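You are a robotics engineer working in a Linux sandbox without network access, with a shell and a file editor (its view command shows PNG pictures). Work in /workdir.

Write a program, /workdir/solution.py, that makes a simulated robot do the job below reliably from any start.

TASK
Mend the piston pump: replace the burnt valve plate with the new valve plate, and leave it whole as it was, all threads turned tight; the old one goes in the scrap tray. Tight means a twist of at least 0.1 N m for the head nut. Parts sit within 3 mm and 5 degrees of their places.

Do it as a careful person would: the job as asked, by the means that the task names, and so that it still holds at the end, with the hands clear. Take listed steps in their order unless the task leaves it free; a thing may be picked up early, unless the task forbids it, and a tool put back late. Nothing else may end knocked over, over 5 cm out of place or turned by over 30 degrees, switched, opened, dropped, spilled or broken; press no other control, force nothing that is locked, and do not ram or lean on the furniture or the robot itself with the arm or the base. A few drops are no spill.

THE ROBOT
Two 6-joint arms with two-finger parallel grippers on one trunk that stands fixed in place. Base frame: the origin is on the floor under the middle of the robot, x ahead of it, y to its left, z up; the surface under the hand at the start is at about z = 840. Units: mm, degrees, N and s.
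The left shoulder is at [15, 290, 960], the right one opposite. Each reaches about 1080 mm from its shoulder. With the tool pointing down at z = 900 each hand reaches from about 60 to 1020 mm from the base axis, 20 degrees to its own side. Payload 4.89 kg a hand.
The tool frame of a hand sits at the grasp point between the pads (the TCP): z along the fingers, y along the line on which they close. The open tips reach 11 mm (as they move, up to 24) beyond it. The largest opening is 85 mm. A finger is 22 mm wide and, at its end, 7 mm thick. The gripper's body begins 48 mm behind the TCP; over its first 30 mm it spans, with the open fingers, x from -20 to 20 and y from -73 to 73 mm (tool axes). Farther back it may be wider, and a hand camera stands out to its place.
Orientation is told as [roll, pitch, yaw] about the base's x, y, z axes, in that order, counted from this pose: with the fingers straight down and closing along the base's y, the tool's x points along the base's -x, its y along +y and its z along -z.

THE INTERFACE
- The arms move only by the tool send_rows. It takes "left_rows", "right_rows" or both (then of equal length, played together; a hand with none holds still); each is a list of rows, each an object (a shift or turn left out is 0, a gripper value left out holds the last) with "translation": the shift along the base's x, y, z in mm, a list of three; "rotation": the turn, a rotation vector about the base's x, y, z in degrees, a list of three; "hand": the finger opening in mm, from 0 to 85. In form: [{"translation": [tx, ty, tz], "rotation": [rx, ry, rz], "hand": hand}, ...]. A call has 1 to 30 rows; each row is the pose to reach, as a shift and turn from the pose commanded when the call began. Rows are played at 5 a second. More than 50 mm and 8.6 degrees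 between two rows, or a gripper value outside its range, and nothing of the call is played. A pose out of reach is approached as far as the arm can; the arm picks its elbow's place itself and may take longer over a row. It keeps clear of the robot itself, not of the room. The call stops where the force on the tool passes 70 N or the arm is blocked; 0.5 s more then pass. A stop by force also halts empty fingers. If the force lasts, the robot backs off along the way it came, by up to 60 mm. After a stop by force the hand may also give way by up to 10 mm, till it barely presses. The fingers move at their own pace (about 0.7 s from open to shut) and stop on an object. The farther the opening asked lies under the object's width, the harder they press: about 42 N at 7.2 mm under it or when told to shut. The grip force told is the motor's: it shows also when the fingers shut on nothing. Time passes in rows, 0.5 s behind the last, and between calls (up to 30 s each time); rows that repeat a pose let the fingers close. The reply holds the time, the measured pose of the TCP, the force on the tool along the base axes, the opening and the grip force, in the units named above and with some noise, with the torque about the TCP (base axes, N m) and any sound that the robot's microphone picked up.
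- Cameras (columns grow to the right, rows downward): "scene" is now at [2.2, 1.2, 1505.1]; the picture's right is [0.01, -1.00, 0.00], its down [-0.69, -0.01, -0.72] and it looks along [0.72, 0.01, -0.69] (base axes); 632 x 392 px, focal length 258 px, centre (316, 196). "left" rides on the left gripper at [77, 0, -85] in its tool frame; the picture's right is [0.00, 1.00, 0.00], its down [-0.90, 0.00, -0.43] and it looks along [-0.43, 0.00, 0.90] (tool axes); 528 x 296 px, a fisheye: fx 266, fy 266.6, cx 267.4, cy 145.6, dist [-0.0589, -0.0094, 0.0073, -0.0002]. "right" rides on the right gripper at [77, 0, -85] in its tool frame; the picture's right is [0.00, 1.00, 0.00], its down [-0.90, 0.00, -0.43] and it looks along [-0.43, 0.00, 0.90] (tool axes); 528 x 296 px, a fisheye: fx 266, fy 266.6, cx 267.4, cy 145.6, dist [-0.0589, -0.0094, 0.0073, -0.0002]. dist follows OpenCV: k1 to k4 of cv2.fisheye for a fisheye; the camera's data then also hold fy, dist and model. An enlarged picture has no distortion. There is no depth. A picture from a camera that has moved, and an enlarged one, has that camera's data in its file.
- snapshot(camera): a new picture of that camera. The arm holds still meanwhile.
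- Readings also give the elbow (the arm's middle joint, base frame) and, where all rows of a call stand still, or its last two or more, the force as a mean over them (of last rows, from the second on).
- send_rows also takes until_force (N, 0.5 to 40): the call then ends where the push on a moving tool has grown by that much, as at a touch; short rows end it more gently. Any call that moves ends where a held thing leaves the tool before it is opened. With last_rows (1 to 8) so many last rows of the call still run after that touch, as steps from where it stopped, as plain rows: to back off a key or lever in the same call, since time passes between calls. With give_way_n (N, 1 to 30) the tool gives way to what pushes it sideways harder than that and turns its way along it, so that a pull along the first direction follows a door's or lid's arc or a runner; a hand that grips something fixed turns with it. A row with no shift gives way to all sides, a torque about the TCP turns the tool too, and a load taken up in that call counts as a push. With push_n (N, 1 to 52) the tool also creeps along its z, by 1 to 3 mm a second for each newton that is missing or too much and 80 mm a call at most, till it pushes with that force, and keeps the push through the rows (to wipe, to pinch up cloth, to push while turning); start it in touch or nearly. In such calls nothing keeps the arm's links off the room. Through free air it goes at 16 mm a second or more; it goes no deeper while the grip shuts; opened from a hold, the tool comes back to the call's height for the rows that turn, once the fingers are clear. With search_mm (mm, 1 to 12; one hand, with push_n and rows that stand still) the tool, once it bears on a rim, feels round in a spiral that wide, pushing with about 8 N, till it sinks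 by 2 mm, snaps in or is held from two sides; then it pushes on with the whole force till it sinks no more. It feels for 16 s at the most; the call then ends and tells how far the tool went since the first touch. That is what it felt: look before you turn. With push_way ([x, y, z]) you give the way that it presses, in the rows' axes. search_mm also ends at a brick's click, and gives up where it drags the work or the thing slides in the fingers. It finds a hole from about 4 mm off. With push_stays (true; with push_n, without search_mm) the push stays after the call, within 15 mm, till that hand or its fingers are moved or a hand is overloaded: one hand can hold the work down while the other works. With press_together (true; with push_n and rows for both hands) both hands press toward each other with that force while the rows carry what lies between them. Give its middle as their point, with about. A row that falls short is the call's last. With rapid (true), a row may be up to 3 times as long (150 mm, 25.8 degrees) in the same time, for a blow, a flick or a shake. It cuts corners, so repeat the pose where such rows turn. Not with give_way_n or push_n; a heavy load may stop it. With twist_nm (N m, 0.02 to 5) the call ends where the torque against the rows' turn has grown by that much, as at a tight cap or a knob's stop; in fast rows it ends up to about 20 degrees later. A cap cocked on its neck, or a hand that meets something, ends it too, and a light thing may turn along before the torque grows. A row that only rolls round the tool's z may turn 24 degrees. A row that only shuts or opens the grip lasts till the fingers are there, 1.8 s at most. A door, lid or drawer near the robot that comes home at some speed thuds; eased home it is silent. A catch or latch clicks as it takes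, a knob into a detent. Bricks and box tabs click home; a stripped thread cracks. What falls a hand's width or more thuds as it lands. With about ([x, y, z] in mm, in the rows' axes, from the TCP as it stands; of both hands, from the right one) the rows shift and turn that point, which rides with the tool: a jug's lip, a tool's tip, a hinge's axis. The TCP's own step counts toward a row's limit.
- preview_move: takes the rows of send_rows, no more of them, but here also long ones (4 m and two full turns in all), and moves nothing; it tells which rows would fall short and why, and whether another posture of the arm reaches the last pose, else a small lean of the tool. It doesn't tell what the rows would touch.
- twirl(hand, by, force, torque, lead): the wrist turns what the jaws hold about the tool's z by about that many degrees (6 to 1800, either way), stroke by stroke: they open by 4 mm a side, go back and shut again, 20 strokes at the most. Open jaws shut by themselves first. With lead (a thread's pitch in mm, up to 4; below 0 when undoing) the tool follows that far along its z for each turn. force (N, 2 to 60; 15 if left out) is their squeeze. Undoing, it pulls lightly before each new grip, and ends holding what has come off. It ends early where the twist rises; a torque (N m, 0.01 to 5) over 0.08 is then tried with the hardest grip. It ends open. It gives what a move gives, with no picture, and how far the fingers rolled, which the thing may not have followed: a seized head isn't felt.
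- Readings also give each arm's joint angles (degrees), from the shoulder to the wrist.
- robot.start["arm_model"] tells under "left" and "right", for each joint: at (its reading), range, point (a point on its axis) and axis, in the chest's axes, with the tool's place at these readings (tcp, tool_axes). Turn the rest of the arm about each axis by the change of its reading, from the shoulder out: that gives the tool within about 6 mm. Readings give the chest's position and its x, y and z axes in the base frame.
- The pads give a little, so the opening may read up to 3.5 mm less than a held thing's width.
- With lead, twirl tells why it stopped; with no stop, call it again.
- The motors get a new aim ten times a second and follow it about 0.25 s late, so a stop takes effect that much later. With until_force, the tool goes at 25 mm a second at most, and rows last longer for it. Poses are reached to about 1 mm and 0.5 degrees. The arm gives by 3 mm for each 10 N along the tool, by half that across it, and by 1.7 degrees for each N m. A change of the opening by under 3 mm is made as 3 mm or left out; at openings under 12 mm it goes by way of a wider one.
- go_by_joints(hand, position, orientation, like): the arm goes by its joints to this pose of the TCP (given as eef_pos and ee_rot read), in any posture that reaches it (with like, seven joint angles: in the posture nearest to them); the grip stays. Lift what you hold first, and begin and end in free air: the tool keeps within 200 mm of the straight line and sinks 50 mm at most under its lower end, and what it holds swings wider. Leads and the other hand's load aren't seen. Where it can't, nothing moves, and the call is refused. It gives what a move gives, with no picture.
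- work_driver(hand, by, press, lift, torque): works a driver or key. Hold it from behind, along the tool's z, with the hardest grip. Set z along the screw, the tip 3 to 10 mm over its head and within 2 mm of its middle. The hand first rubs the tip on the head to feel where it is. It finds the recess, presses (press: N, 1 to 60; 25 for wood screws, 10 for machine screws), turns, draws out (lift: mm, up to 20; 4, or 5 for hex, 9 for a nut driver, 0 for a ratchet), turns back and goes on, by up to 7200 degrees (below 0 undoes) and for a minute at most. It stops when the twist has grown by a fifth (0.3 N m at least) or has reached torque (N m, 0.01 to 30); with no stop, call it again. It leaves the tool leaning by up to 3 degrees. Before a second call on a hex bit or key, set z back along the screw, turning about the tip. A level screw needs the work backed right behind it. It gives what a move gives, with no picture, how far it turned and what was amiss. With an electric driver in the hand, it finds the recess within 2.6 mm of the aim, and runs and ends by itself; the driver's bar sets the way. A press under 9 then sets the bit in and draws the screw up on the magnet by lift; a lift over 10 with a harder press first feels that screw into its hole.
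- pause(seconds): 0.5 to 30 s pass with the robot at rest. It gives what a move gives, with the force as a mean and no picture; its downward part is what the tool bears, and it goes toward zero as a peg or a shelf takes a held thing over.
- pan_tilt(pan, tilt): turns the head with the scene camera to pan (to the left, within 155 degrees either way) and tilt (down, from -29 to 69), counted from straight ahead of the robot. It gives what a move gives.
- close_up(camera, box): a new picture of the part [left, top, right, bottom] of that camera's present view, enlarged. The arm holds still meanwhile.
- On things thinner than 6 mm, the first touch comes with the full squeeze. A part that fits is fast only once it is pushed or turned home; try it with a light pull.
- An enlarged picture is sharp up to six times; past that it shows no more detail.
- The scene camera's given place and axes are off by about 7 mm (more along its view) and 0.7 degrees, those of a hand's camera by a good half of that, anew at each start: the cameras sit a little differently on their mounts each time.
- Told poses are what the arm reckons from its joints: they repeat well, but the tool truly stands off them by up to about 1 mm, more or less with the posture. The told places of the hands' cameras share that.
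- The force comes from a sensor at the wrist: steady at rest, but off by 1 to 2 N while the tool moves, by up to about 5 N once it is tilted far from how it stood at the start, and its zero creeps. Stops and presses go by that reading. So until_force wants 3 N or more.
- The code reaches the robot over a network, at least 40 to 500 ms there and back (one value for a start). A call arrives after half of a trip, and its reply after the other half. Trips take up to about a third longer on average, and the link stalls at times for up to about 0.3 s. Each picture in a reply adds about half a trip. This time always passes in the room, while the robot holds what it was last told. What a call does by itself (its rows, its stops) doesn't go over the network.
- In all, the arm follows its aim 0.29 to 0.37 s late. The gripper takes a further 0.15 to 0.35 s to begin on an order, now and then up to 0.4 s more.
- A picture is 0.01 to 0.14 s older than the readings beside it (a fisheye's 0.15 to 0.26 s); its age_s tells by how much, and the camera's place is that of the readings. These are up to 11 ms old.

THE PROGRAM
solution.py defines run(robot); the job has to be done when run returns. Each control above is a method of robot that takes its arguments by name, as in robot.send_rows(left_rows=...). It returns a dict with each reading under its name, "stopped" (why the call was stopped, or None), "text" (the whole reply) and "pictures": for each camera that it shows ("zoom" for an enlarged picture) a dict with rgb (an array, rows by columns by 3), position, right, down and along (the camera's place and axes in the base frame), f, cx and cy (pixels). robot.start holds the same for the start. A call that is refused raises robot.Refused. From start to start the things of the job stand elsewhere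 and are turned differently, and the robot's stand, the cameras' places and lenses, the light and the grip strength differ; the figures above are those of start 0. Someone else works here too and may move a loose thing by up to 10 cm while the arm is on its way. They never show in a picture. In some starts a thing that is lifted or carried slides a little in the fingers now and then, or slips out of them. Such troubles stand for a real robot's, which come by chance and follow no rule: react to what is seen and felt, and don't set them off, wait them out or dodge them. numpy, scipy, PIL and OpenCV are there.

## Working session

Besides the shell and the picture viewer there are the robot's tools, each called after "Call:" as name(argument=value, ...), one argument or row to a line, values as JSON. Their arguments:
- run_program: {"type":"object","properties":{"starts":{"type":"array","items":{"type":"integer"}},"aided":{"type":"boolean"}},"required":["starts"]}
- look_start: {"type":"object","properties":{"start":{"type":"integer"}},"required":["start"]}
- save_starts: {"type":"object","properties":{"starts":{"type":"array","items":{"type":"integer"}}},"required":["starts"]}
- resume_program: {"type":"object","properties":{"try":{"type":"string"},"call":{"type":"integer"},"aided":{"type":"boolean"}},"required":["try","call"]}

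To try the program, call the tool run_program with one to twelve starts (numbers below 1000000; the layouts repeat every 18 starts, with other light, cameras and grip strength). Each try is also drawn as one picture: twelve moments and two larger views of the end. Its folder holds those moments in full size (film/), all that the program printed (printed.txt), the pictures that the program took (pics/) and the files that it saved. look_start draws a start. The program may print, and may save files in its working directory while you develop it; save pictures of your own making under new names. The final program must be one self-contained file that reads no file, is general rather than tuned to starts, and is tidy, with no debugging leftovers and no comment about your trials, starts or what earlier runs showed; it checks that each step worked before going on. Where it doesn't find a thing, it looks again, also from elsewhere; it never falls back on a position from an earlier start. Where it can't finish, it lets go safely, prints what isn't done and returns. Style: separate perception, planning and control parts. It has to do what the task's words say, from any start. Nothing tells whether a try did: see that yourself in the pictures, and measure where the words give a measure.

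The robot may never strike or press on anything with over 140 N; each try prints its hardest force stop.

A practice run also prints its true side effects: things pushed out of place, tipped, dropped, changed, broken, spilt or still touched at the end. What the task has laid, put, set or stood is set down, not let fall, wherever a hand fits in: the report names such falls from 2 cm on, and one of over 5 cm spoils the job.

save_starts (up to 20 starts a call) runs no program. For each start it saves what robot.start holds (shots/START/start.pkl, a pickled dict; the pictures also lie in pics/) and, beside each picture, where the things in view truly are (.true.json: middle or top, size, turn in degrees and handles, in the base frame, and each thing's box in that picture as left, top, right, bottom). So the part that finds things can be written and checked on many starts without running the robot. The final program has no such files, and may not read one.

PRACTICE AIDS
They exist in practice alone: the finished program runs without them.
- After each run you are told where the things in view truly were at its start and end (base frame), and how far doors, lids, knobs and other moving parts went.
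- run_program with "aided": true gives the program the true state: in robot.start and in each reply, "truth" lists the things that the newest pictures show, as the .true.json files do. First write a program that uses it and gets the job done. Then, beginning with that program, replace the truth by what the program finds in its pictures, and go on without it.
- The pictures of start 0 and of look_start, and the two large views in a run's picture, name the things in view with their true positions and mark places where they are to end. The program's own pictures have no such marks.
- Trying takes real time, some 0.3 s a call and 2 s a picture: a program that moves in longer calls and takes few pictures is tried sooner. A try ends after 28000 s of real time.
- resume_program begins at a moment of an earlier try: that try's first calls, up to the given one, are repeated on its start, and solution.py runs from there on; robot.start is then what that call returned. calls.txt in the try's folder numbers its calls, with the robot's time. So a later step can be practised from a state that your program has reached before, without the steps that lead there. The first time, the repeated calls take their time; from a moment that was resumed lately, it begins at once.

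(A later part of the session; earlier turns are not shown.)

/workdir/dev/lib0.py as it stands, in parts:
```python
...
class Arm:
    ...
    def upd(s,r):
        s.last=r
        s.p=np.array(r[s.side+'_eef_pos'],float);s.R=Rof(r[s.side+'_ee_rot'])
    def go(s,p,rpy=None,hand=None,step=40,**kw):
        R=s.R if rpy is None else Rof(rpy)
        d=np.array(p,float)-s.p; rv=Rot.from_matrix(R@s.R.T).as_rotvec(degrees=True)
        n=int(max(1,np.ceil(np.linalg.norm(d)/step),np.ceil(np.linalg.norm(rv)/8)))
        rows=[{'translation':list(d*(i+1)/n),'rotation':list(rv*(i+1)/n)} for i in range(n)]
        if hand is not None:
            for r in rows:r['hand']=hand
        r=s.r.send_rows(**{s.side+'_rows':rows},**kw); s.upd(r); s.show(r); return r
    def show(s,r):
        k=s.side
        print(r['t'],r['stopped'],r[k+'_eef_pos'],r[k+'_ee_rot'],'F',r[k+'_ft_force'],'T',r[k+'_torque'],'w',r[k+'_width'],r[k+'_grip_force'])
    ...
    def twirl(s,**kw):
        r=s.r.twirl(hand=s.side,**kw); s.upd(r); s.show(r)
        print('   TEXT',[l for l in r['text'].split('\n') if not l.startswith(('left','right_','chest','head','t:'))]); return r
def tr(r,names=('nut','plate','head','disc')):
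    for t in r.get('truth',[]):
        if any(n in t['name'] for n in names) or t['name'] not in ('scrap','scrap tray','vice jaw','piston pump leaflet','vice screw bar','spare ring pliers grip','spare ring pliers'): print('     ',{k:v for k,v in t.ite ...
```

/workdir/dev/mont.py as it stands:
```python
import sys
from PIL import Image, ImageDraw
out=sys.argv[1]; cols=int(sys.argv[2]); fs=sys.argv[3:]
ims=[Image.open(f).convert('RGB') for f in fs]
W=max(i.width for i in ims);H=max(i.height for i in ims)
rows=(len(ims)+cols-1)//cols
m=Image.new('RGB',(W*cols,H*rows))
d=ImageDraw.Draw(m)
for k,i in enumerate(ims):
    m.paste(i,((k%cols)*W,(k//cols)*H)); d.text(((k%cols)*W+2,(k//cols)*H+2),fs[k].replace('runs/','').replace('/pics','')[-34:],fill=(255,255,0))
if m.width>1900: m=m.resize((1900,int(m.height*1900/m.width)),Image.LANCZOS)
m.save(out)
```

View /workdir/pics/a.png

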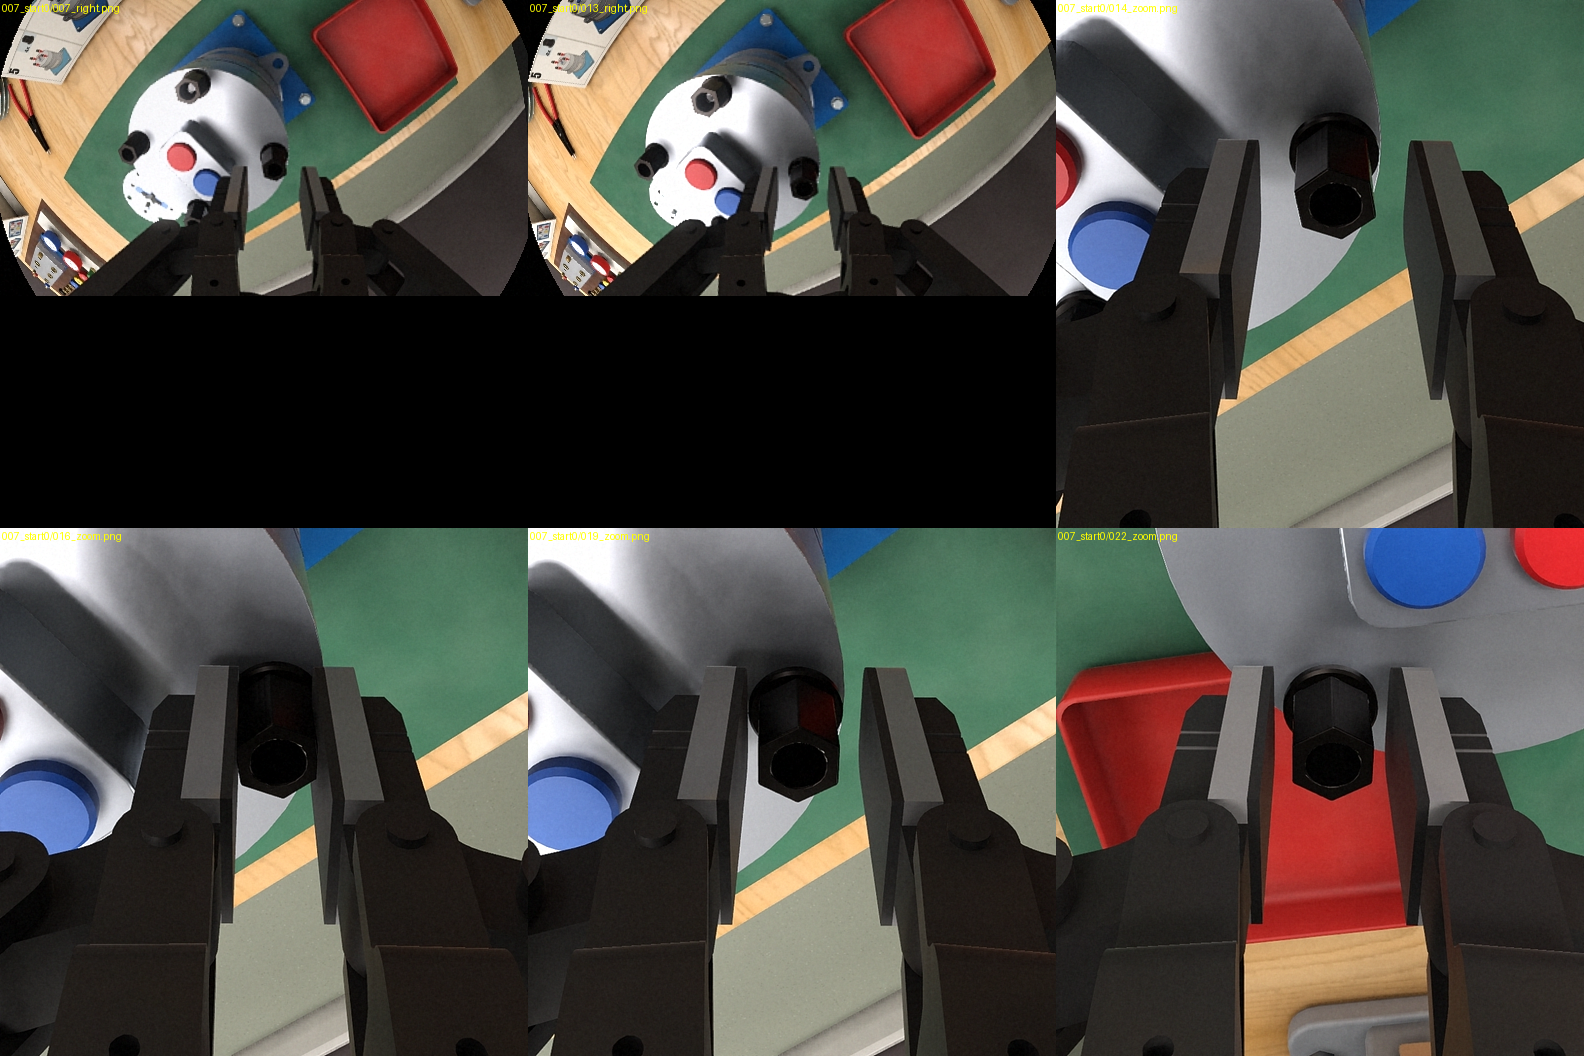

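```bash
cd /workdir; cat dev/lib0.py > solution.py; cat >> solution.py <<'EOF'
def run(robot):
    a=Arm(robot,'right')
    for i in range(5):
        r=a.twirl(by=-1800,lead=-1.25,force=15)
        z=robot.close_up(camera='right',box=[190,120,350,280]);tr(z,('nut',))
        if r['right_width']<15: break
    a.go(a.p+[0,0,40])
    z=robot.close_up(camera='right',box=[190,120,350,280]);tr(z,('nut',))
EOF
```

```text
(no output)
```

Call:
resume_program(
  try="007_start0",
  call=17,
  aided=true,
)

```text
start 0: the program ran to its end; ended at 219 s after 6 calls; force stops 0; side effects: ve nut is still touched; picture: runs/008_start0/film.png
truly, at the start (base frame, mm): valve plate middle [935.0, -65.0, 857.0], turned -164.0 degrees; pad head middle [725.0, -100.0, 1000.0], turned 180.0 degrees; head nut middle [697.0, -134.0, 1015.0], turned -180.0 degrees; head nut middle [753.0, -134.0, 1015.0], turned -180.0 degrees; head nut middle [691.0, -72.0, 1015.0], turned -180.0 degrees; scrap top [542.0, -25.0, 846.0], turned 180.0 degrees; scrap tray middle [542.0, -25.0, 856.0], turned 180.0 degrees; vice jaw middle [260.0, -90.0, 910.0], slid to 0.0 (shut 0.0, open 80.0); piston pump leaflet middle [760.0, -375.0, 947.0], turned 178.0 degrees
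truly, at the end (base frame, mm): valve plate middle [935.0, -65.0, 857.0], turned -164.0 degrees; pad head middle [725.0, -100.0, 1000.0], turned -180.0 degrees; head nut middle [697.0, -134.0, 1015.0], turned -180.0 degrees; head nut middle [753.0, -134.0, 1015.0], turned -180.0 degrees; head nut middle [759.0, -72.0, 1015.0], turned -180.0 degrees; head nut middle [691.0, -72.0, 1068.0], turned -69.0 degrees; scrap top [542.0, -25.0, 846.0], turned 180.0 degrees; scrap tray middle [542.0, -25.0, 856.0], turned 180.0 degrees; piston pump leaflet middle [760.0, -375.0, 947.0], turned 178.0 degrees; vice jaw middle [260.0, -90.0, 910.0], slid to 0.0 (shut 0.0, open 80.0)
truly, parts that move: vice jaw slides from 0 (shut) to 80 (open) mm: 0 at the start, 0 to 0 on the way, 0 at the end
106.0, 106.0, 31.0], 'yaw': -164.0, 'tilt': 0, 'foot_top_z': [842.0, 873.0]}
      {'name': 'pad head', 'centre': [725.0, -100.0, 1000.0], 'size': [106.0, 106.0, 56.0], 'yaw': -180.0, 'tilt': 0, 'foot_top_z': [972.0, 1028.0]}
      {'name': 'head nut', 'centre': [697.0, -134.0, 1015.0], 'size': [17.0, 17.0, 18.0], 'yaw': -180.0, 'tilt': 0, 'foot_top_z': [1006.0, 1024.0]}
      {'name': 'head nut', 'centre': [753.0, -134.0, 1015.0], 'size': [17.0, 17.0, 18.0], 'yaw': -180.0, 'tilt': 0, 'foot_top_z': [1006.0, 1024.0]}
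      {'name': 'head nut', 'centre': [691.0, -72.0, 1022.0], 'size': [17.0, 17.0, 18.0], 'yaw': -69.0, 'tilt': 0, 'foot_top_z': [1013.0, 1031.0]}
217.1 it has come off its thread and is still held [691.3, -71.6, 1046.7] [0.4, 0.1, 170.8] F [0.1, -0.1, -0.3] T [0.0, 0.02, 0.0] w 12.9 41.9
   TEXT ['fingers rolled: -360.0', 'strokes: 3', 'stopped: it has come off its thread and is still held']
      {'name': 'valve plate', 'centre': [935.0, -65.0, 857.0], 'size': [106.0, 106.0, 31.0], 'yaw': -164.0, 'tilt': 0, 'foot_top_z': [842.0, 873.0]}
      {'name': 'pad head', 'centre': [725.0, -100.0, 1000.0], 'size': [106.0, 106.0, 56.0], 'yaw': -180.0, 'tilt': 0, 'foot_top_z': [972.0, 1028.0]}
      {'name': 'head nut', 'centre': [697.0, -134.0, 1015.0], 'size': [17.0, 17.0, 18.0], 'yaw': -180.0, 'tilt': 0, 'foot_top_z': [1006.0, 1024.0]}
      {'name': 'head nut', 'centre': [753.0, -134.0, 1015.0], 'size': [17.0, 17.0, 18.0], 'yaw': -180.0, 'tilt': 0, 'foot_top_z': [1006.0, 1024.0]}
      {'name': 'head nut', 'centre': [691.0, -72.0, 1027.0], 'size': [17.0, 17.0, 18.0], 'yaw': -69.0, 'tilt': 1, 'foot_top_z': [1018.0, 1036.0]}
218.7 None [691.7, -71.6, 1086.6] [0.4, 0.1, 170.8] F [0.3, 0.4, 0.0] T [-0.06, 0.04, 0.0] w 12.9 42.0
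      {'name': 'valve plate', 'centre': [935.0, -65.0, 857.0], 'size': [106.0, 106.0, 31.0], 'yaw': -164.0, 'tilt': 0, 'foot_top_z': [842.0, 873.0]}
      {'name': 'pad head', 'centre': [725.0, -100.0, 1000.0], 'size': [106.0, 106.0, 56.0], 'yaw': -180.0, 'tilt': 0, 'foot_top_z': [972.0, 1028.0]}
      {'name': 'head nut', 'centre': [697.0, -134.0, 1015.0], 'size': [17.0, 17.0, 18.0], 'yaw': -180.0, 'tilt': 0, 'foot_top_z': [1006.0, 1024.0]}
      {'name': 'head nut', 'centre': [753.0, -134.0, 1015.0], 'size': [17.0, 17.0, 18.0], 'yaw': -180.0, 'tilt': 0, 'foot_top_z': [1006.0, 1024.0]}
      {'name': 'head nut', 'centre': [691.0, -72.0, 1068.0], 'size': [17.0, 17.0, 18.0], 'yaw': -69.0, 'tilt': 1, 'foot_top_z': [1058.0, 1077.0]}
```

```bash
cd /workdir; ls runs; cat runs/008*/printed.txt | cut -c1-200
```

```text
002_start1
003_start0
004_start0
005_start0
006_start0
007_start0
008_start0
184.6 None [691.5, -71.6, 1040.5] [0.1, -0.4, 170.9] F [-0.3, 0.5, -0.5] T [-0.09, -0.04, -0.01] w 20.1 0.0
   TEXT ['fingers rolled: -720.0', 'strokes: 5']
      {'name': 'valve plate', 'centre': [935.0, -65.0, 857.0], 'size': [106.0, 106.0, 31.0], 'yaw': -164.0, 'tilt': 0, 'foot_top_z': [842.0, 873.0]}
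      {'name': 'pad head', 'centre': [725.0, -100.0, 1000.0], 'size': [106.0, 106.0, 56.0], 'yaw': -180.0, 'tilt': 0, 'foot_top_z': [972.0, 1028.0]}
      {'name': 'head nut', 'centre': [697.0, -134.0, 1015.0], 'size': [17.0, 17.0, 18.0], 'yaw': -180.0, 'tilt': 0, 'foot_top_z': [1006.0, 1024.0]}
      {'name': 'head nut', 'centre': [753.0, -134.0, 1015.0], 'size': [17.0, 17.0, 18.0], 'yaw': -180.0, 'tilt': 0, 'foot_top_z': [1006.0, 1024.0]}
      {'name': 'head nut', 'centre': [691.0, -72.0, 1022.0], 'size': [17.0, 17.0, 18.0], 'yaw': -69.0, 'tilt': 0, 'foot_top_z': [1013.0, 1031.0]}
217.1 it has come off its thread and is still held [691.3, -71.6, 1046.7] [0.4, 0.1, 170.8] F [0.1, -0.1, -0.3] T [0.0, 0.02, 0.0] w 12.9 41.9
   TEXT ['fingers rolled: -360.0', 'strokes: 3', 'stopped: it has come off its thread and is still held']
      {'name': 'valve plate', 'centre': [935.0, -65.0, 857.0], 'size': [106.0, 106.0, 31.0], 'yaw': -164.0, 'tilt': 0, 'foot_top_z': [842.0, 873.0]}
      {'name': 'pad head', 'centre': [725.0, -100.0, 1000.0], 'size': [106.0, 106.0, 56.0], 'yaw': -180.0, 'tilt': 0, 'foot_top_z': [972.0, 1028.0]}
      {'name': 'head nut', 'centre': [697.0, -134.0, 1015.0], 'size': [17.0, 17.0, 18.0], 'yaw': -180.0, 'tilt': 0, 'foot_top_z': [1006.0, 1024.0]}
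      {'name': 'head nut', 'centre': [753.0, -134.0, 1015.0], 'size': [17.0, 17.0, 18.0], 'yaw': -180.0, 'tilt': 0, 'foot_top_z': [1006.0, 1024.0]}
      {'name': 'head nut', 'centre': [691.0, -72.0, 1027.0], 'size': [17.0, 17.0, 18.0], 'yaw': -69.0, 'tilt': 1, 'foot_top_z': [1018.0, 1036.0]}
218.7 None [691.7, -71.6, 1086.6] [0.4, 0.1, 170.8] F [0.3, 0.4, 0.0] T [-0.06, 0.04, 0.0] w 12.9 42.0
      {'name': 'valve plate', 'centre': [935.0, -65.0, 857.0], 'size': [106.0, 106.0, 31.0], 'yaw': -164.0, 'tilt': 0, 'foot_top_z': [842.0, 873.0]}
      {'name': 'pad head', 'centre': [725.0, -100.0, 1000.0], 'size': [106.0, 106.0, 56.0], 'yaw': -180.0, 'tilt': 0, 'foot_top_z': [972.0, 1028.0]}
      {'name': 'head nut', 'centre': [697.0, -134.0, 1015.0], 'size': [17.0, 17.0, 18.0], 'yaw': -180.0, 'tilt': 0, 'foot_top_z': [1006.0, 1024.0]}
      {'name': 'head nut', 'centre': [753.0, -134.0, 1015.0], 'size': [17.0, 17.0, 18.0], 'yaw': -180.0, 'tilt': 0, 'foot_top_z': [1006.0, 1024.0]}
      {'name': 'head nut', 'centre': [691.0, -72.0, 1068.0], 'size': [17.0, 17.0, 18.0], 'yaw': -69.0, 'tilt': 1, 'foot_top_z': [1058.0, 1077.0]}
```

```bash
cd /workdir; cat dev/lib0.py > solution.py; cat >> solution.py <<'EOF'
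def run(robot):
    a=Arm(robot,'right')
    def raw(t=(0,0,0),n=1,rot=(0,0,0)):
        r=robot.send_rows(right_rows=[{'translation':list(t),'rotation':list(rot)}]*n); a.upd(r); print(t,rot,n,end=' '); a.show(r)
    a.go([725,-100,1100],[0,0,0],hand=85)
    raw();raw();raw(n=5)
    for i in range(4): raw((0.3,0,0))
    for i in range(4): raw((-0.3,0,0))
    for i in range(3): raw((0,0.3,0))
    for i in range(3): raw((0,-0.3,0))
    raw((0,0,-10));raw((0,0,10));raw((10,0,0));raw((-10,0,0));raw((0,10,0));raw((0,-10,0))
    raw((0,0,-10),3);raw((0,0,10),3)
    raw(rot=(0,0,20));raw(rot=(0,0,-20))
    for yaw in (0,90,170,-90):
        c,s=np.cos(np.radians(yaw)),np.sin(np.radians(yaw))
        if yaw==-90: a.go(a.p,[0,0,40])
        a.go([725+25*c,-100+25*s,1080],[0,0,yaw])
        robot.close_up(camera='right',box=[150,0,385,235])
EOF
```

```text
(no output)
```

Call:
run_program(
  starts=[0],
  aided=true,
)

```text
start 0: the program ran to its end; ended at 53 s after 37 calls; force stops 0; side effects: none; picture: runs/009_start0/film.png
truly, at the start (base frame, mm): valve plate middle [935.0, -65.0, 857.0], turned -164.0 degrees; pad head middle [725.0, -100.0, 1000.0], turned 180.0 degrees; head nut middle [697.0, -134.0, 1015.0], turned -180.0 degrees; head nut middle [753.0, -134.0, 1015.0], turned -180.0 degrees; head nut middle [691.0, -72.0, 1015.0], turned -180.0 degrees; scrap top [542.0, -25.0, 846.0], turned 180.0 degrees; scrap tray middle [542.0, -25.0, 856.0], turned 180.0 degrees; vice jaw middle [260.0, -90.0, 910.0], slid to 0.0 (shut 0.0, open 80.0); piston pump leaflet middle [760.0, -375.0, 947.0], turned 178.0 degrees
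truly, at the end (base frame, mm): valve plate middle [935.0, -65.0, 857.0], turned -164.0 degrees; pad head middle [725.0, -100.0, 1000.0], turned 180.0 degrees; head nut middle [697.0, -134.0, 1015.0], turned -180.0 degrees; head nut middle [753.0, -134.0, 1015.0], turned -180.0 degrees; head nut middle [759.0, -72.0, 1015.0], turned -180.0 degrees; head nut middle [691.0, -72.0, 1015.0], turned -180.0 degrees; scrap top [542.0, -25.0, 846.0], turned 180.0 degrees; piston pump leaflet middle [760.0, -375.0, 947.0], turned 178.0 degrees; scrap tray middle [542.0, -25.0, 856.0], turned 180.0 degrees; vice jaw middle [260.0, -90.0, 910.0], slid to 0.0 (shut 0.0, open 80.0); spare ring pliers grip middle [1021.0, -358.0, 845.0], turned to -0.0 degrees (shut 0.0, open 9.0)
truly, parts that move: vice jaw slides from 0 (shut) to 80 (open) mm: 0 at the start, 0 to 0 on the way, 0 at the end; spare ring pliers grip turns from 0 (shut) to 9 (open) degrees: -0 at the start, -0 to -0 on the way, -0 at the end
 0) 1 17.3 None [724.8, -99.9, 1099.9] [0.0, -0.1, 0.0] F [0.9, 0.7, -0.2] T [-0.11, 0.12, 0.01] w 85.3 0.0
(0, 0.3, 0) (0, 0, 0) 1 18.4 None [724.8, -98.9, 1099.9] [0.0, -0.1, 0.0] F [0.8, 0.3, -0.2] T [-0.06, 0.11, 0.0] w 85.3 0.1
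(0, 0.3, 0) (0, 0, 0) 1 19.6 None [724.8, -98.9, 1099.9] [0.0, -0.1, 0.0] F [0.8, 0.1, -0.2] T [-0.04, 0.11, 0.01] w 85.3 0.0
(0, -0.3, 0) (0, 0, 0) 1 20.7 None [724.8, -98.9, 1099.9] [0.0, -0.1, 0.0] F [0.7, 0.2, -0.1] T [-0.04, 0.09, 0.0] w 85.3 0.0
(0, -0.3, 0) (0, 0, 0) 1 21.9 None [724.8, -98.9, 1099.9] [0.0, -0.1, 0.0] F [0.5, 0.6, 0.1] T [-0.1, 0.06, 0.01] w 85.3 0.0
(0, -0.3, 0) (0, 0, 0) 1 23.0 None [724.5, -99.9, 1100.0] [0.1, -0.1, 0.0] F [0.0, 0.7, 0.0] T [-0.12, -0.01, 0.01] w 85.3 0.0
(0, 0, -10) (0, 0, 0) 1 24.2 None [724.5, -99.9, 1090.1] [0.0, -0.1, 0.0] F [0.3, 0.3, 0.4] T [-0.05, 0.03, 0.02] w 85.3 0.0
(0, 0, 10) (0, 0, 0) 1 25.3 None [724.6, -99.8, 1100.1] [0.0, -0.1, 0.0] F [0.5, 0.7, -0.1] T [-0.11, 0.06, 0.0] w 85.3 0.0
(10, 0, 0) (0, 0, 0) 1 26.4 None [735.2, -99.8, 1100.2] [0.0, 0.0, 0.0] F [0.2, 0.7, 0.4] T [-0.1, 0.01, -0.01] w 85.3 0.1
(-10, 0, 0) (0, 0, 0) 1 27.6 None [724.5, -100.1, 1100.1] [0.1, -0.1, 0.1] F [0.3, 0.4, 0.0] T [-0.05, 0.03, 0.0] w 85.3 0.0
(0, 10, 0) (0, 0, 0) 1 28.7 None [724.7, -89.5, 1100.2] [0.0, -0.1, 0.0] F [0.1, 0.2, 0.6] T [-0.04, -0.01, 0.0] w 85.3 0.0
(0, -10, 0) (0, 0, 0) 1 29.9 None [724.6, -99.7, 1100.2] [0.1, -0.1, 0.1] F [0.5, 1.1, 0.4] T [-0.16, 0.06, 0.0] w 85.3 0.0
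(0, 0, -10) (0, 0, 0) 3 31.4 None [724.7, -99.8, 1090.0] [0.0, -0.1, 0.0] F [0.3, -0.4, 0.5] T [0.05, 0.04, 0.0] w 85.3 0.2
(0, 0, 10) (0, 0, 0) 3 33.0 None [724.8, -99.9, 1100.3] [0.0, -0.1, 0.0] F [0.6, 0.9, -0.5] T [-0.13, 0.09, -0.01] w 85.3 0.0
(0, 0, 0) (0, 0, 20) 1 34.1 None [724.8, -99.9, 1100.2] [0.0, -0.1, 20.1] F [0.2, 0.0, 0.0] T [0.0, 0.05, 0.0] w 85.3 0.1
(0, 0, 0) (0, 0, -20) 1 35.2 None [724.8, -99.8, 1100.3] [0.0, -0.1, 0.0] F [-0.2, 0.7, -0.2] T [-0.11, -0.03, -0.01] w 85.3 0.1
36.4 None [750.3, -99.4, 1079.9] [0.0, 0.1, 0.1] F [-0.2, 0.4, 0.0] T [-0.06, -0.03, 0.01] w 85.3 0.1
40.1 None [725.0, -75.6, 1079.9] [-0.1, 0.1, 89.9] F [0.9, 0.5, 0.6] T [-0.05, 0.11, 0.01] w 85.3 0.0
43.6 None [700.8, -95.9, 1079.6] [-0.1, 0.1, 170.0] F [0.7, 0.3, 0.4] T [-0.04, 0.09, 0.0] w 85.3 0.0
48.4 None [700.3, -95.7, 1080.1] [0.0, -0.3, 40.2] F [-0.1, 0.5, -0.2] T [-0.07, -0.01, -0.01] w 85.3 0.0
52.8 None [725.0, -125.3, 1079.7] [0.3, -0.1, -90.0] F [-0.4, 0.9, 0.1] T [-0.13, -0.06, 0.0] w 85.3 0.0
```

```bash
cd /workdir; cat runs/009*/printed.txt | cut -c1-200;  python3 dev/mont.py pics/a.png 2 runs/009*/pics/*zoom.png
```

```text
2.8 None [724.9, -99.5, 1100.0] [0.0, 0.0, 0.0] F [-0.3, -0.1, -0.3] T [0.01, -0.05, 0.01] w 85.3 0.0
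(0, 0, 0) (0, 0, 0) 1 4.0 None [724.8, -99.8, 1099.9] [0.0, -0.1, 0.0] F [0.2, 0.0, 0.3] T [0.0, 0.02, 0.0] w 85.3 0.0
(0, 0, 0) (0, 0, 0) 1 5.1 None [724.8, -99.8, 1099.9] [0.0, -0.1, 0.0] F [0.2, -0.1, 0.6] T [0.0, 0.03, 0.01] w 85.3 0.0
(0, 0, 0) (0, 0, 0) 5 7.0 None [724.8, -99.8, 1099.9] [0.0, -0.1, 0.0] F [0.3, 0.0, 0.4] T [-0.01, 0.04, 0.01] w 85.3 0.2
(0.3, 0, 0) (0, 0, 0) 1 8.2 None [724.8, -99.8, 1099.9] [0.0, -0.1, 0.0] F [0.3, 0.1, 0.5] T [-0.02, 0.04, 0.0] w 85.3 0.1
(0.3, 0, 0) (0, 0, 0) 1 9.3 None [725.7, -99.9, 1099.6] [0.0, -0.1, 0.0] F [-0.1, 0.3, -0.2] T [-0.04, -0.02, 0.0] w 85.3 0.1
(0.3, 0, 0) (0, 0, 0) 1 10.4 None [725.7, -99.9, 1099.7] [0.0, -0.1, 0.0] F [0.0, 0.4, 0.1] T [-0.05, 0.01, 0.0] w 85.3 0.0
(0.3, 0, 0) (0, 0, 0) 1 11.6 None [725.7, -99.9, 1099.6] [0.0, -0.1, 0.0] F [-0.3, 0.4, 0.1] T [-0.07, -0.05, -0.01] w 85.3 0.0
(-0.3, 0, 0) (0, 0, 0) 1 12.7 None [725.7, -99.9, 1099.7] [0.0, -0.1, 0.0] F [-0.3, 0.3, -0.2] T [-0.04, -0.03, 0.01] w 85.3 0.1
(-0.3, 0, 0) (0, 0, 0) 1 13.9 None [725.7, -99.9, 1099.7] [0.0, -0.1, 0.0] F [-0.1, 0.3, 0.1] T [-0.05, -0.01, 0.0] w 85.3 0.0
(-0.3, 0, 0) (0, 0, 0) 1 15.0 None [725.7, -99.9, 1099.7] [0.0, -0.1, 0.0] F [0.0, 0.5, 0.2] T [-0.08, 0.0, 0.0] w 85.3 0.1
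(-0.3, 0, 0) (0, 0, 0) 1 16.1 None [724.7, -99.9, 1100.0] [0.0, -0.1, 0.0] F [0.6, 0.7, -0.2] T [-0.11, 0.08, 0.01] w 85.3 0.1
(0, 0.3, 0) (0, 0, 0) 1 17.3 None [724.8, -99.9, 1099.9] [0.0, -0.1, 0.0] F [0.9, 0.7, -0.2] T [-0.11, 0.12, 0.01] w 85.3 0.0
(0, 0.3, 0) (0, 0, 0) 1 18.4 None [724.8, -98.9, 1099.9] [0.0, -0.1, 0.0] F [0.8, 0.3, -0.2] T [-0.06, 0.11, 0.0] w 85.3 0.1
(0, 0.3, 0) (0, 0, 0) 1 19.6 None [724.8, -98.9, 1099.9] [0.0, -0.1, 0.0] F [0.8, 0.1, -0.2] T [-0.04, 0.11, 0.01] w 85.3 0.0
(0, -0.3, 0) (0, 0, 0) 1 20.7 None [724.8, -98.9, 1099.9] [0.0, -0.1, 0.0] F [0.7, 0.2, -0.1] T [-0.04, 0.09, 0.0] w 85.3 0.0
(0, -0.3, 0) (0, 0, 0) 1 21.9 None [724.8, -98.9, 1099.9] [0.0, -0.1, 0.0] F [0.5, 0.6, 0.1] T [-0.1, 0.06, 0.01] w 85.3 0.0
(0, -0.3, 0) (0, 0, 0) 1 23.0 None [724.5, -99.9, 1100.0] [0.1, -0.1, 0.0] F [0.0, 0.7, 0.0] T [-0.12, -0.01, 0.01] w 85.3 0.0
(0, 0, -10) (0, 0, 0) 1 24.2 None [724.5, -99.9, 1090.1] [0.0, -0.1, 0.0] F [0.3, 0.3, 0.4] T [-0.05, 0.03, 0.02] w 85.3 0.0
(0, 0, 10) (0, 0, 0) 1 25.3 None [724.6, -99.8, 1100.1] [0.0, -0.1, 0.0] F [0.5, 0.7, -0.1] T [-0.11, 0.06, 0.0] w 85.3 0.0
(10, 0, 0) (0, 0, 0) 1 26.4 None [735.2, -99.8, 1100.2] [0.0, 0.0, 0.0] F [0.2, 0.7, 0.4] T [-0.1, 0.01, -0.01] w 85.3 0.1
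(-10, 0, 0) (0, 0, 0) 1 27.6 None [724.5, -100.1, 1100.1] [0.1, -0.1, 0.1] F [0.3, 0.4, 0.0] T [-0.05, 0.03, 0.0] w 85.3 0.0
(0, 10, 0) (0, 0, 0) 1 28.7 None [724.7, -89.5, 1100.2] [0.0, -0.1, 0.0] F [0.1, 0.2, 0.6] T [-0.04, -0.01, 0.0] w 85.3 0.0
(0, -10, 0) (0, 0, 0) 1 29.9 None [724.6, -99.7, 1100.2] [0.1, -0.1, 0.1] F [0.5, 1.1, 0.4] T [-0.16, 0.06, 0.0] w 85.3 0.0
(0, 0, -10) (0, 0, 0) 3 31.4 None [724.7, -99.8, 1090.0] [0.0, -0.1, 0.0] F [0.3, -0.4, 0.5] T [0.05, 0.04, 0.0] w 85.3 0.2
(0, 0, 10) (0, 0, 0) 3 33.0 None [724.8, -99.9, 1100.3] [0.0, -0.1, 0.0] F [0.6, 0.9, -0.5] T [-0.13, 0.09, -0.01] w 85.3 0.0
(0, 0, 0) (0, 0, 20) 1 34.1 None [724.8, -99.9, 1100.2] [0.0, -0.1, 20.1] F [0.2, 0.0, 0.0] T [0.0, 0.05, 0.0] w 85.3 0.1
(0, 0, 0) (0, 0, -20) 1 35.2 None [724.8, -99.8, 1100.3] [0.0, -0.1, 0.0] F [-0.2, 0.7, -0.2] T [-0.11, -0.03, -0.01] w 85.3 0.1
36.4 None [750.3, -99.4, 1079.9] [0.0, 0.1, 0.1] F [-0.2, 0.4, 0.0] T [-0.06, -0.03, 0.01] w 85.3 0.1
40.1 None [725.0, -75.6, 1079.9] [-0.1, 0.1, 89.9] F [0.9, 0.5, 0.6] T [-0.05, 0.11, 0.01] w 85.3 0.0
43.6 None [700.8, -95.9, 1079.6] [-0.1, 0.1, 170.0] F [0.7, 0.3, 0.4] T [-0.04, 0.09, 0.0] w 85.3 0.0
48.4 None [700.3, -95.7, 1080.1] [0.0, -0.3, 40.2] F [-0.1, 0.5, -0.2] T [-0.07, -0.01, -0.01] w 85.3 0.0
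52.8 None [725.0, -125.3, 1079.7] [0.3, -0.1, -90.0] F [-0.4, 0.9, 0.1] T [-0.13, -0.06, 0.0] w 85.3 0.0
```

View /workdir/pics/a.png

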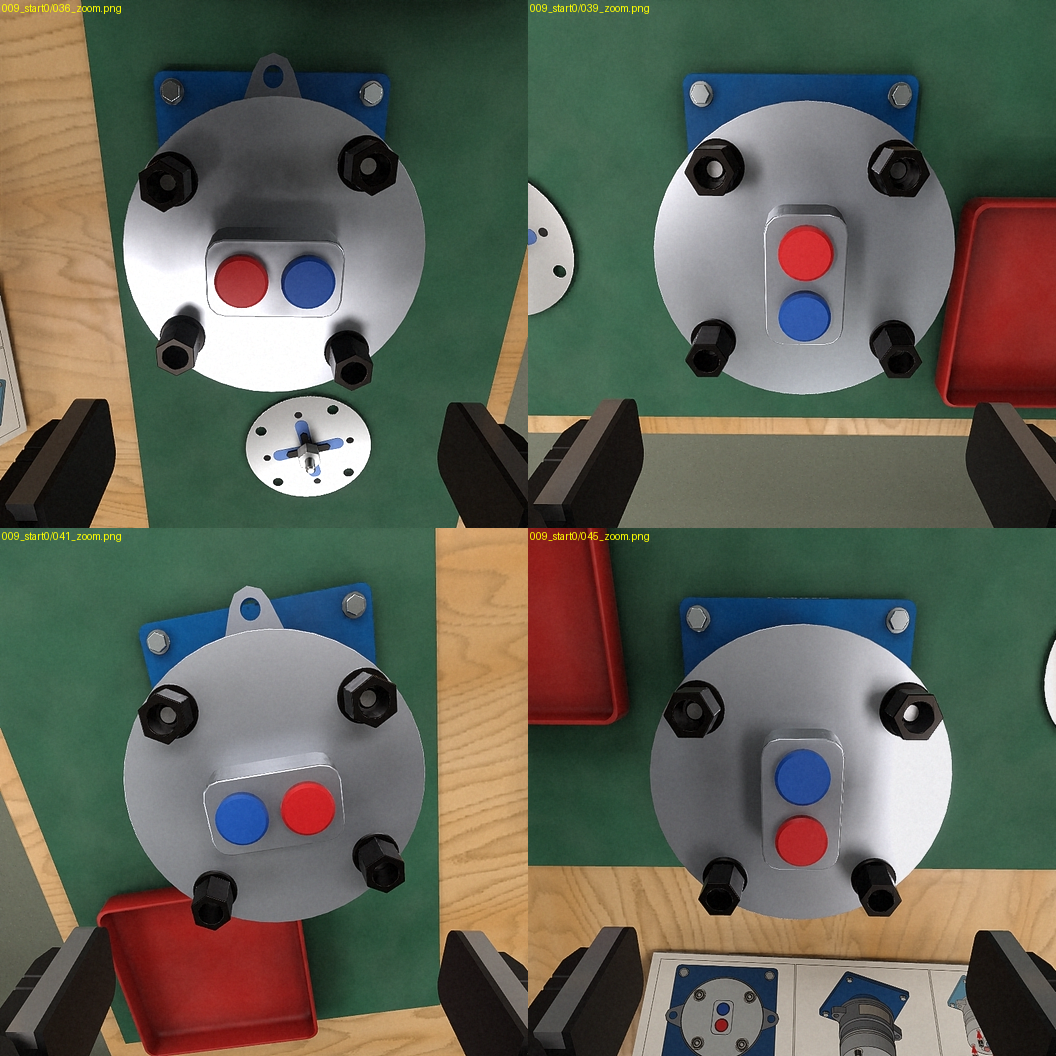

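```bash
cd /workdir; cat > dev/cam.py <<'EOF'
import json,numpy as np,cv2
from PIL import Image
from scipy.spatial.transform import Rotation as Rot
def load(png):
    d=json.load(open(png[:-4]+'.json')); d['rgb']=np.array(Image.open(png).convert('RGB')); return d
def frame(p,corr=None):
    A=np.array([p['right'],p['down'],p['along']],float).T
    u,_,vt=np.linalg.svd(A);A=u@vt
    o=np.array(p['position'],float)
    if corr is not None:
        o=o+A@corr[:3]; A=A@Rot.from_rotvec(corr[3:6],degrees=True).as_matrix()
    return o,A
def proj(p,X,corr=None):
    o,A=frame(p,corr); c=(np.asarray(X,float)-o)@A
    k=1+(corr[6] if corr is not None and len(corr)>6 else 0)
    x,y=c[...,0]/c[...,2],c[...,1]/c[...,2]
    if 'dist' in p:
        r=np.hypot(x,y)+1e-12;th=np.arctan(r);d=p['dist'];t2=th*th
        s=th*(1+t2*(d[0]+t2*(d[1]+t2*(d[2]+t2*d[3]))))/r;x,y=x*s,y*s
    return np.stack([p['f']*k*x+p['cx'],p.get('fy',p['f'])*k*y+p['cy']],-1)
def ortho(p,c,half,res,corr=None):
    g=np.arange(-half,half+1e-6,res)
    X=np.stack(np.broadcast_arrays(c[0]+g[None,:],c[1]-g[:,None],c[2]),-1)
    uv=proj(p,X,corr).astype(np.float32)
    return cv2.remap(p['rgb'],uv[...,0],uv[...,1],cv2.INTER_LINEAR)
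EOF
cat > dev/t1.py <<'EOF'
import sys;sys.path.insert(0,'dev')
from cam import *
import glob
from scipy.optimize import least_squares
from scipy.ndimage import map_coordinates
ps=[load(f) for f in sorted(glob.glob('runs/009*/pics/*zoom.png'))]
def edges(p,c,R,corr,span=5,n=90):
    a=np.linspace(0,2*np.pi,n,endpoint=False);rr=R+np.arange(-span,span,0.1)
    X=np.stack(np.broadcast_arrays(c[0]+np.cos(a)[:,None]*rr,c[1]+np.sin(a)[:,None]*rr,c[2]),-1)
    uv=proj(p,X,corr).astype(np.float32)
    im=cv2.remap(cv2.GaussianBlur(p['rgb'].astype(np.float32),(0,0),0.8),uv[...,0],uv[...,1],cv2.INTER_LINEAR)
    g=np.linalg.norm(im[:,4:]-im[:,:-4],axis=2);k=g.argmax(1)+2
    return uv[np.arange(n),k]
def back(p,uv,z,corr):
    o,A=frame(p,corr);k=1+corr[6]
    d=np.c_[(uv[:,0]-p['cx'])/p['f']/k,(uv[:,1]-p['cy'])/p['f']/k,np.ones(len(uv))]@A.T
    return o+d*((z-o[2])/d[:,2])[:,None]
x=np.array([0,0,0,0,0,0,0, 725,-100, 53, 725,-111,725,-89,8.5,1028.])
for it,span in enumerate([6,3,1.5,1]):
    def circ(x): return [((x[7],x[8],1006),x[9]),((x[10],x[11],x[15]),x[14]),((x[12],x[13],x[15]),x[14])]
    E=[[edges(p,c,R,x[:7],span) for c,R in circ(x)] for p in ps]
    def res(x):
        o=[]
        for p,e in zip(ps,E):
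            for (c,R),uv in zip(circ(x),e):
                o.append(np.linalg.norm(back(p,uv,c[2],x[:7])[:,:2]-c[:2],axis=1)-R)
        return np.r_[np.concatenate(o),x[:3]/10,x[3:6],x[6]*1000,(x[9]-53)*100,(x[15]-1028)*100]
    s=least_squares(res,x,loss='cauchy',f_scale=0.2);x=s.x;print(np.round(x,3),np.median(abs(s.fun)))
np.save('dev/corr0.npy',x[:7])
ims=[np.hstack([ortho(p,(725,-100,z),60,0.25,x[:7]) for p in ps]) for z in (1006,1024)]
Image.fromarray(np.vstack(ims)).save('pics/a.png')
EOF
python3 dev/t1.py
```

```text
[-3.92300e+00  6.40400e+00 -2.90700e+00  4.17000e-01 -3.00000e-02
 -7.63000e-01  0.00000e+00  7.24930e+02 -9.97740e+01  5.30000e+01
  7.24929e+02 -1.10323e+02  7.24842e+02 -8.93490e+01  8.52100e+00
  1.02800e+03] 0.29778305520866866
[-4.13300e+00  7.30900e+00 -2.95500e+00  6.77000e-01  1.00000e-03
 -6.73000e-01  0.00000e+00  7.24932e+02 -9.97640e+01  5.30000e+01
  7.24884e+02 -1.10238e+02  7.24860e+02 -8.94000e+01  8.58400e+00
  1.02800e+03] 0.12000256148932209
[-4.13100e+00  7.41800e+00 -2.91300e+00  7.13000e-01  6.00000e-03
 -6.82000e-01  0.00000e+00  7.24931e+02 -9.97690e+01  5.30000e+01
  7.24875e+02 -1.10228e+02  7.24839e+02 -8.93970e+01  8.59700e+00
  1.02800e+03] 0.11327426564065313
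[-4.16700e+00  7.42100e+00 -2.92500e+00  7.10000e-01  2.80000e-02
 -7.51000e-01  0.00000e+00  7.24932e+02 -9.97750e+01  5.30000e+01
  7.24900e+02 -1.10228e+02  7.24822e+02 -8.93980e+01  8.60200e+00
  1.02800e+03] 0.10501559256616666
```

View /workdir/pics/a.png

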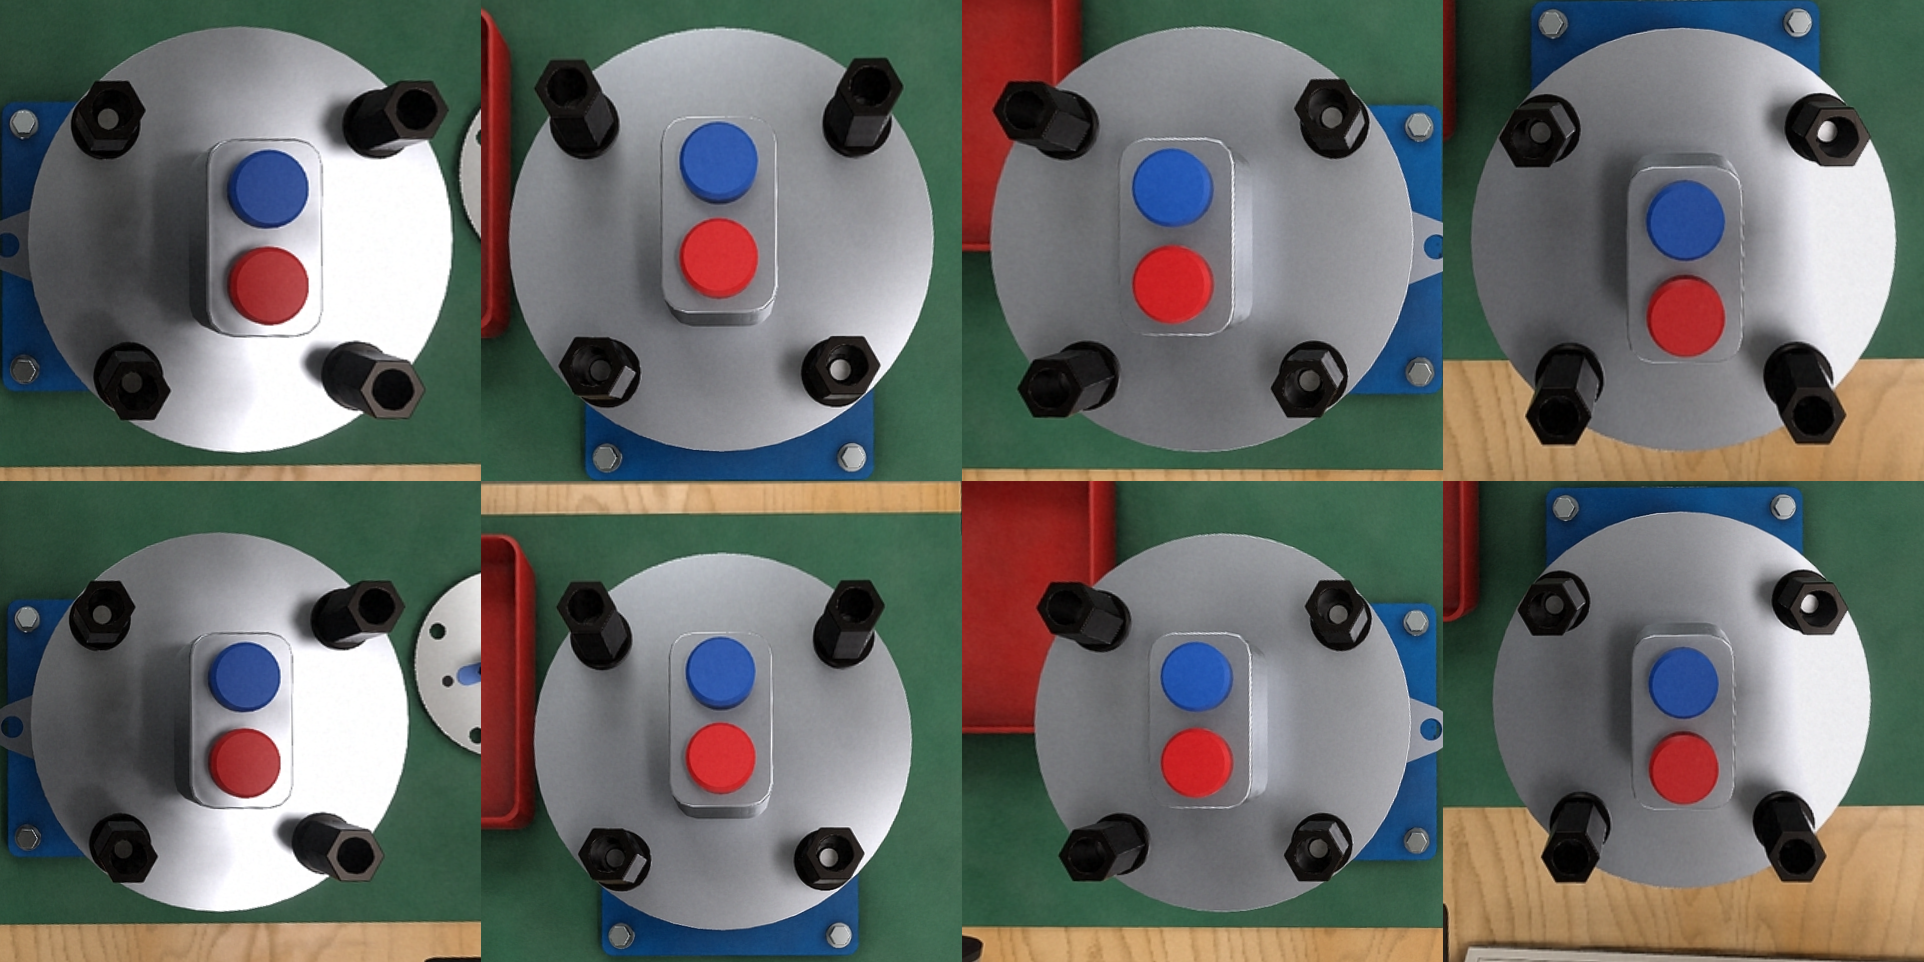

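```bash
cd /workdir; cat > dev/lib1.py <<'EOF'
import numpy as np
from scipy.spatial.transform import Rotation as Rot
R0=np.diag([-1.,1,-1])
def Rof(rpy): return Rot.from_euler('xyz',rpy,degrees=True).as_matrix()@R0
def Rz(a): return Rot.from_euler('z',a,degrees=True).as_matrix()
class Arm:
    def __init__(s,robot,side):
        s.r=robot;s.side=side;s.upd(robot.start);s.sync()
    def upd(s,r):
        k=s.side;s.last=r
        s.mp=np.array(r[k+'_eef_pos'],float);s.mr=np.array(r[k+'_ee_rot'],float);s.F=np.array(r[k+'_ft_force']);s.T=np.array(r[k+'_torque']);s.w=r[k+'_width'];s.j=r[k+'_joint angles']
    def sync(s):
        s.p=s.mp.copy()
        g=s.j[0]-s.j[6] if s.side=='right' else s.j[6]-s.j[0]
        s.yaw=g+(s.mr[2]-g+180)%360-180; s.tilt=Rof(s.mr)@(Rz(s.yaw)@R0).T
    def az(s): return s.j[0] if s.side=='right' else -s.j[0]
    def send(s,pts,tag='',**kw):
        # pts: list of (p,yaw,hand)
        R=s.tilt@Rz(s.yaw)@R0;rows=[]
        for p,y,h in pts:
            d={'translation':[float(v) for v in np.array(p)-s.p],'rotation':[float(v) for v in Rot.from_matrix(Rz(y)@R0@R.T).as_rotvec(degrees=True)]}
            if h is not None:d['hand']=h
            rows.append(d)
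        r=s.r.send_rows(**{s.side+'_rows':rows},**kw);s.upd(r)
        if r['stopped']: s.sync()
        else: s.p=np.array(pts[-1][0],float);s.yaw=pts[-1][1];s.tilt=np.eye(3)
        s.show(r,tag);return r
    def go(s,p,yaw=None,hand=None,step=40,tag='',hold=0,**kw):
        yaw=s.yaw if yaw is None else yaw;d=np.array(p,float)-s.p
        n=int(max(1,np.ceil(np.linalg.norm(d)/step),np.ceil(abs(yaw-s.yaw)/8)))
        pts=[(s.p+d*(i+1)/n,s.yaw+(yaw-s.yaw)*(i+1)/n,hand) for i in range(n)];pts+=pts[-1:]*hold
        for i in range(0,len(pts),30): r=s.send(pts[i:i+30],tag,**kw)
        return r
    def roll(s,y0,y1,z0,z1,rate=23.5):
        n=int(max(1,np.ceil(abs(y1-y0)/rate)))
        return [(np.r_[s.p[:2],z0+(z1-z0)*(i+1)/n],y0+(y1-y0)*(i+1)/n,None) for i in range(n)]
    def grip(s,w,tag='grip'): return s.send([(s.p,s.yaw,w)],tag)
    def show(s,r,tag=''):
        k=s.side
        print(tag,r['t'],r['stopped'] or '',r[k+'_eef_pos'],r[k+'_ee_rot'],'F',r[k+'_ft_force'],'T',r[k+'_torque'],'w',r[k+'_width'],r[k+'_grip_force'],{a:b for a,b in r.items() if not a.startswith(('left','right','chest','head','t','pictures','stopped'))} or '')
def tr(r,names=None):
    for t in r.get('truth',[]):
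        if (names and any(n in t['name'] for n in names)) or (not names and t['name'] not in ('scrap','scrap tray','vice jaw','piston pump leaflet','vice screw bar','spare ring pliers grip','spare ring pliers')): print('     ',[v for k,v in t.items() if k!='box'])
EOF
cat dev/lib1.py > solution.py; cat >> solution.py <<'EOF'
def run(robot):
    a=Arm(robot,'right')
    C=np.array([724.95,-99.8])
    a.go([*(C+[35,0]),1100],0,hand=0)
    a.go([*(C+[35,0]),1036])
    a.go([*(C+[35,0]),1020],until_force=4,step=2,tag='touch0')
    a.go([*(C+[35,0]),1036],hand=13)
    a.go([*(C+[35,0]),1020],until_force=4,step=2,tag='touch13')
    a.go([*(C+[35,0]),1070],hand=19)
    for k,ang in enumerate((230,310,40,140)):
        N=C+44*np.array([np.cos(np.radians(ang)),np.sin(np.radians(ang))])
        a.go([*N,1075],-120,hand=19)
        Z=1043
        a.go([*N,Z],step=15)
        a.grip(0)
        if k==0:
            for i in range(8): a.go(a.p,a.yaw+1.5,tag='brk')
        tot=0
        for i in range(12):
            pts=[]
            if i: 
                pts+=[(np.r_[N,a.p[2]-2],a.yaw,None),(np.r_[N,a.p[2]-2],a.yaw,19)]+a.roll(a.yaw,a.yaw-300,a.p[2]-2,Z)+[(np.r_[N,Z],a.yaw-300,0)]
                y0=a.yaw-300
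            else: y0=a.yaw
            dz=1.25*(175-y0)/360
            pts+=a.roll(y0,175,Z,Z+dz);pts+=[(np.r_[N,Z+dz+2],175,None)]
            a.send(pts,'stroke');tot+=175-y0
            if a.F[2]>-2.5: break
        print('total',tot)
        a.go([*N,1075],step=15)
        tr(robot.close_up(camera='right',box=[190,120,350,280]),['nut'])
        P=[600-40*k,-180]
        a.go([*P,1075],30)
        a.go([*P,885])
        a.go([*P,860],until_force=4,step=3,tag='set')
        a.grip(25)
        a.go([*P,920])
        tr(robot.close_up(camera='right',box=[190,80,350,240]),['nut'])
        a.go([*P,1075])
    a.go([*(C+[25,0]),1080],0)
    tr(robot.close_up(camera='right',box=[150,0,385,235]))
    a.go([*C,1080],90,hand=40)
    a.go([*C,1033],step=15)
    a.grip(0)
    a.go([*C,1043],step=3,hold=2)
    a.go([*C,1060],step=5,hold=2)
    a.go([*C,1100],step=8,hold=2)
    tr(robot.close_up(camera='right',box=[150,60,385,295]))
    tr(robot.snapshot(camera='scene'))
    P=[500,-300]
    a.go([*P,1100],0)
    a.go([*P,915])
    a.go([*P,890],until_force=5,step=3,tag='set')
    a.grip(45)
    a.go([*P,1080])
    for yaw in (0,90):
        c,s=np.cos(np.radians(yaw)),np.sin(np.radians(yaw))
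        a.go([725+25*c,-100+25*s,1080],yaw,hand=85)
        tr(robot.close_up(camera='right',box=[150,0,385,235]))
    tr(robot.close_up(camera='scene',box=[300,135,380,195]))
EOF
```

```text
(no output)
```

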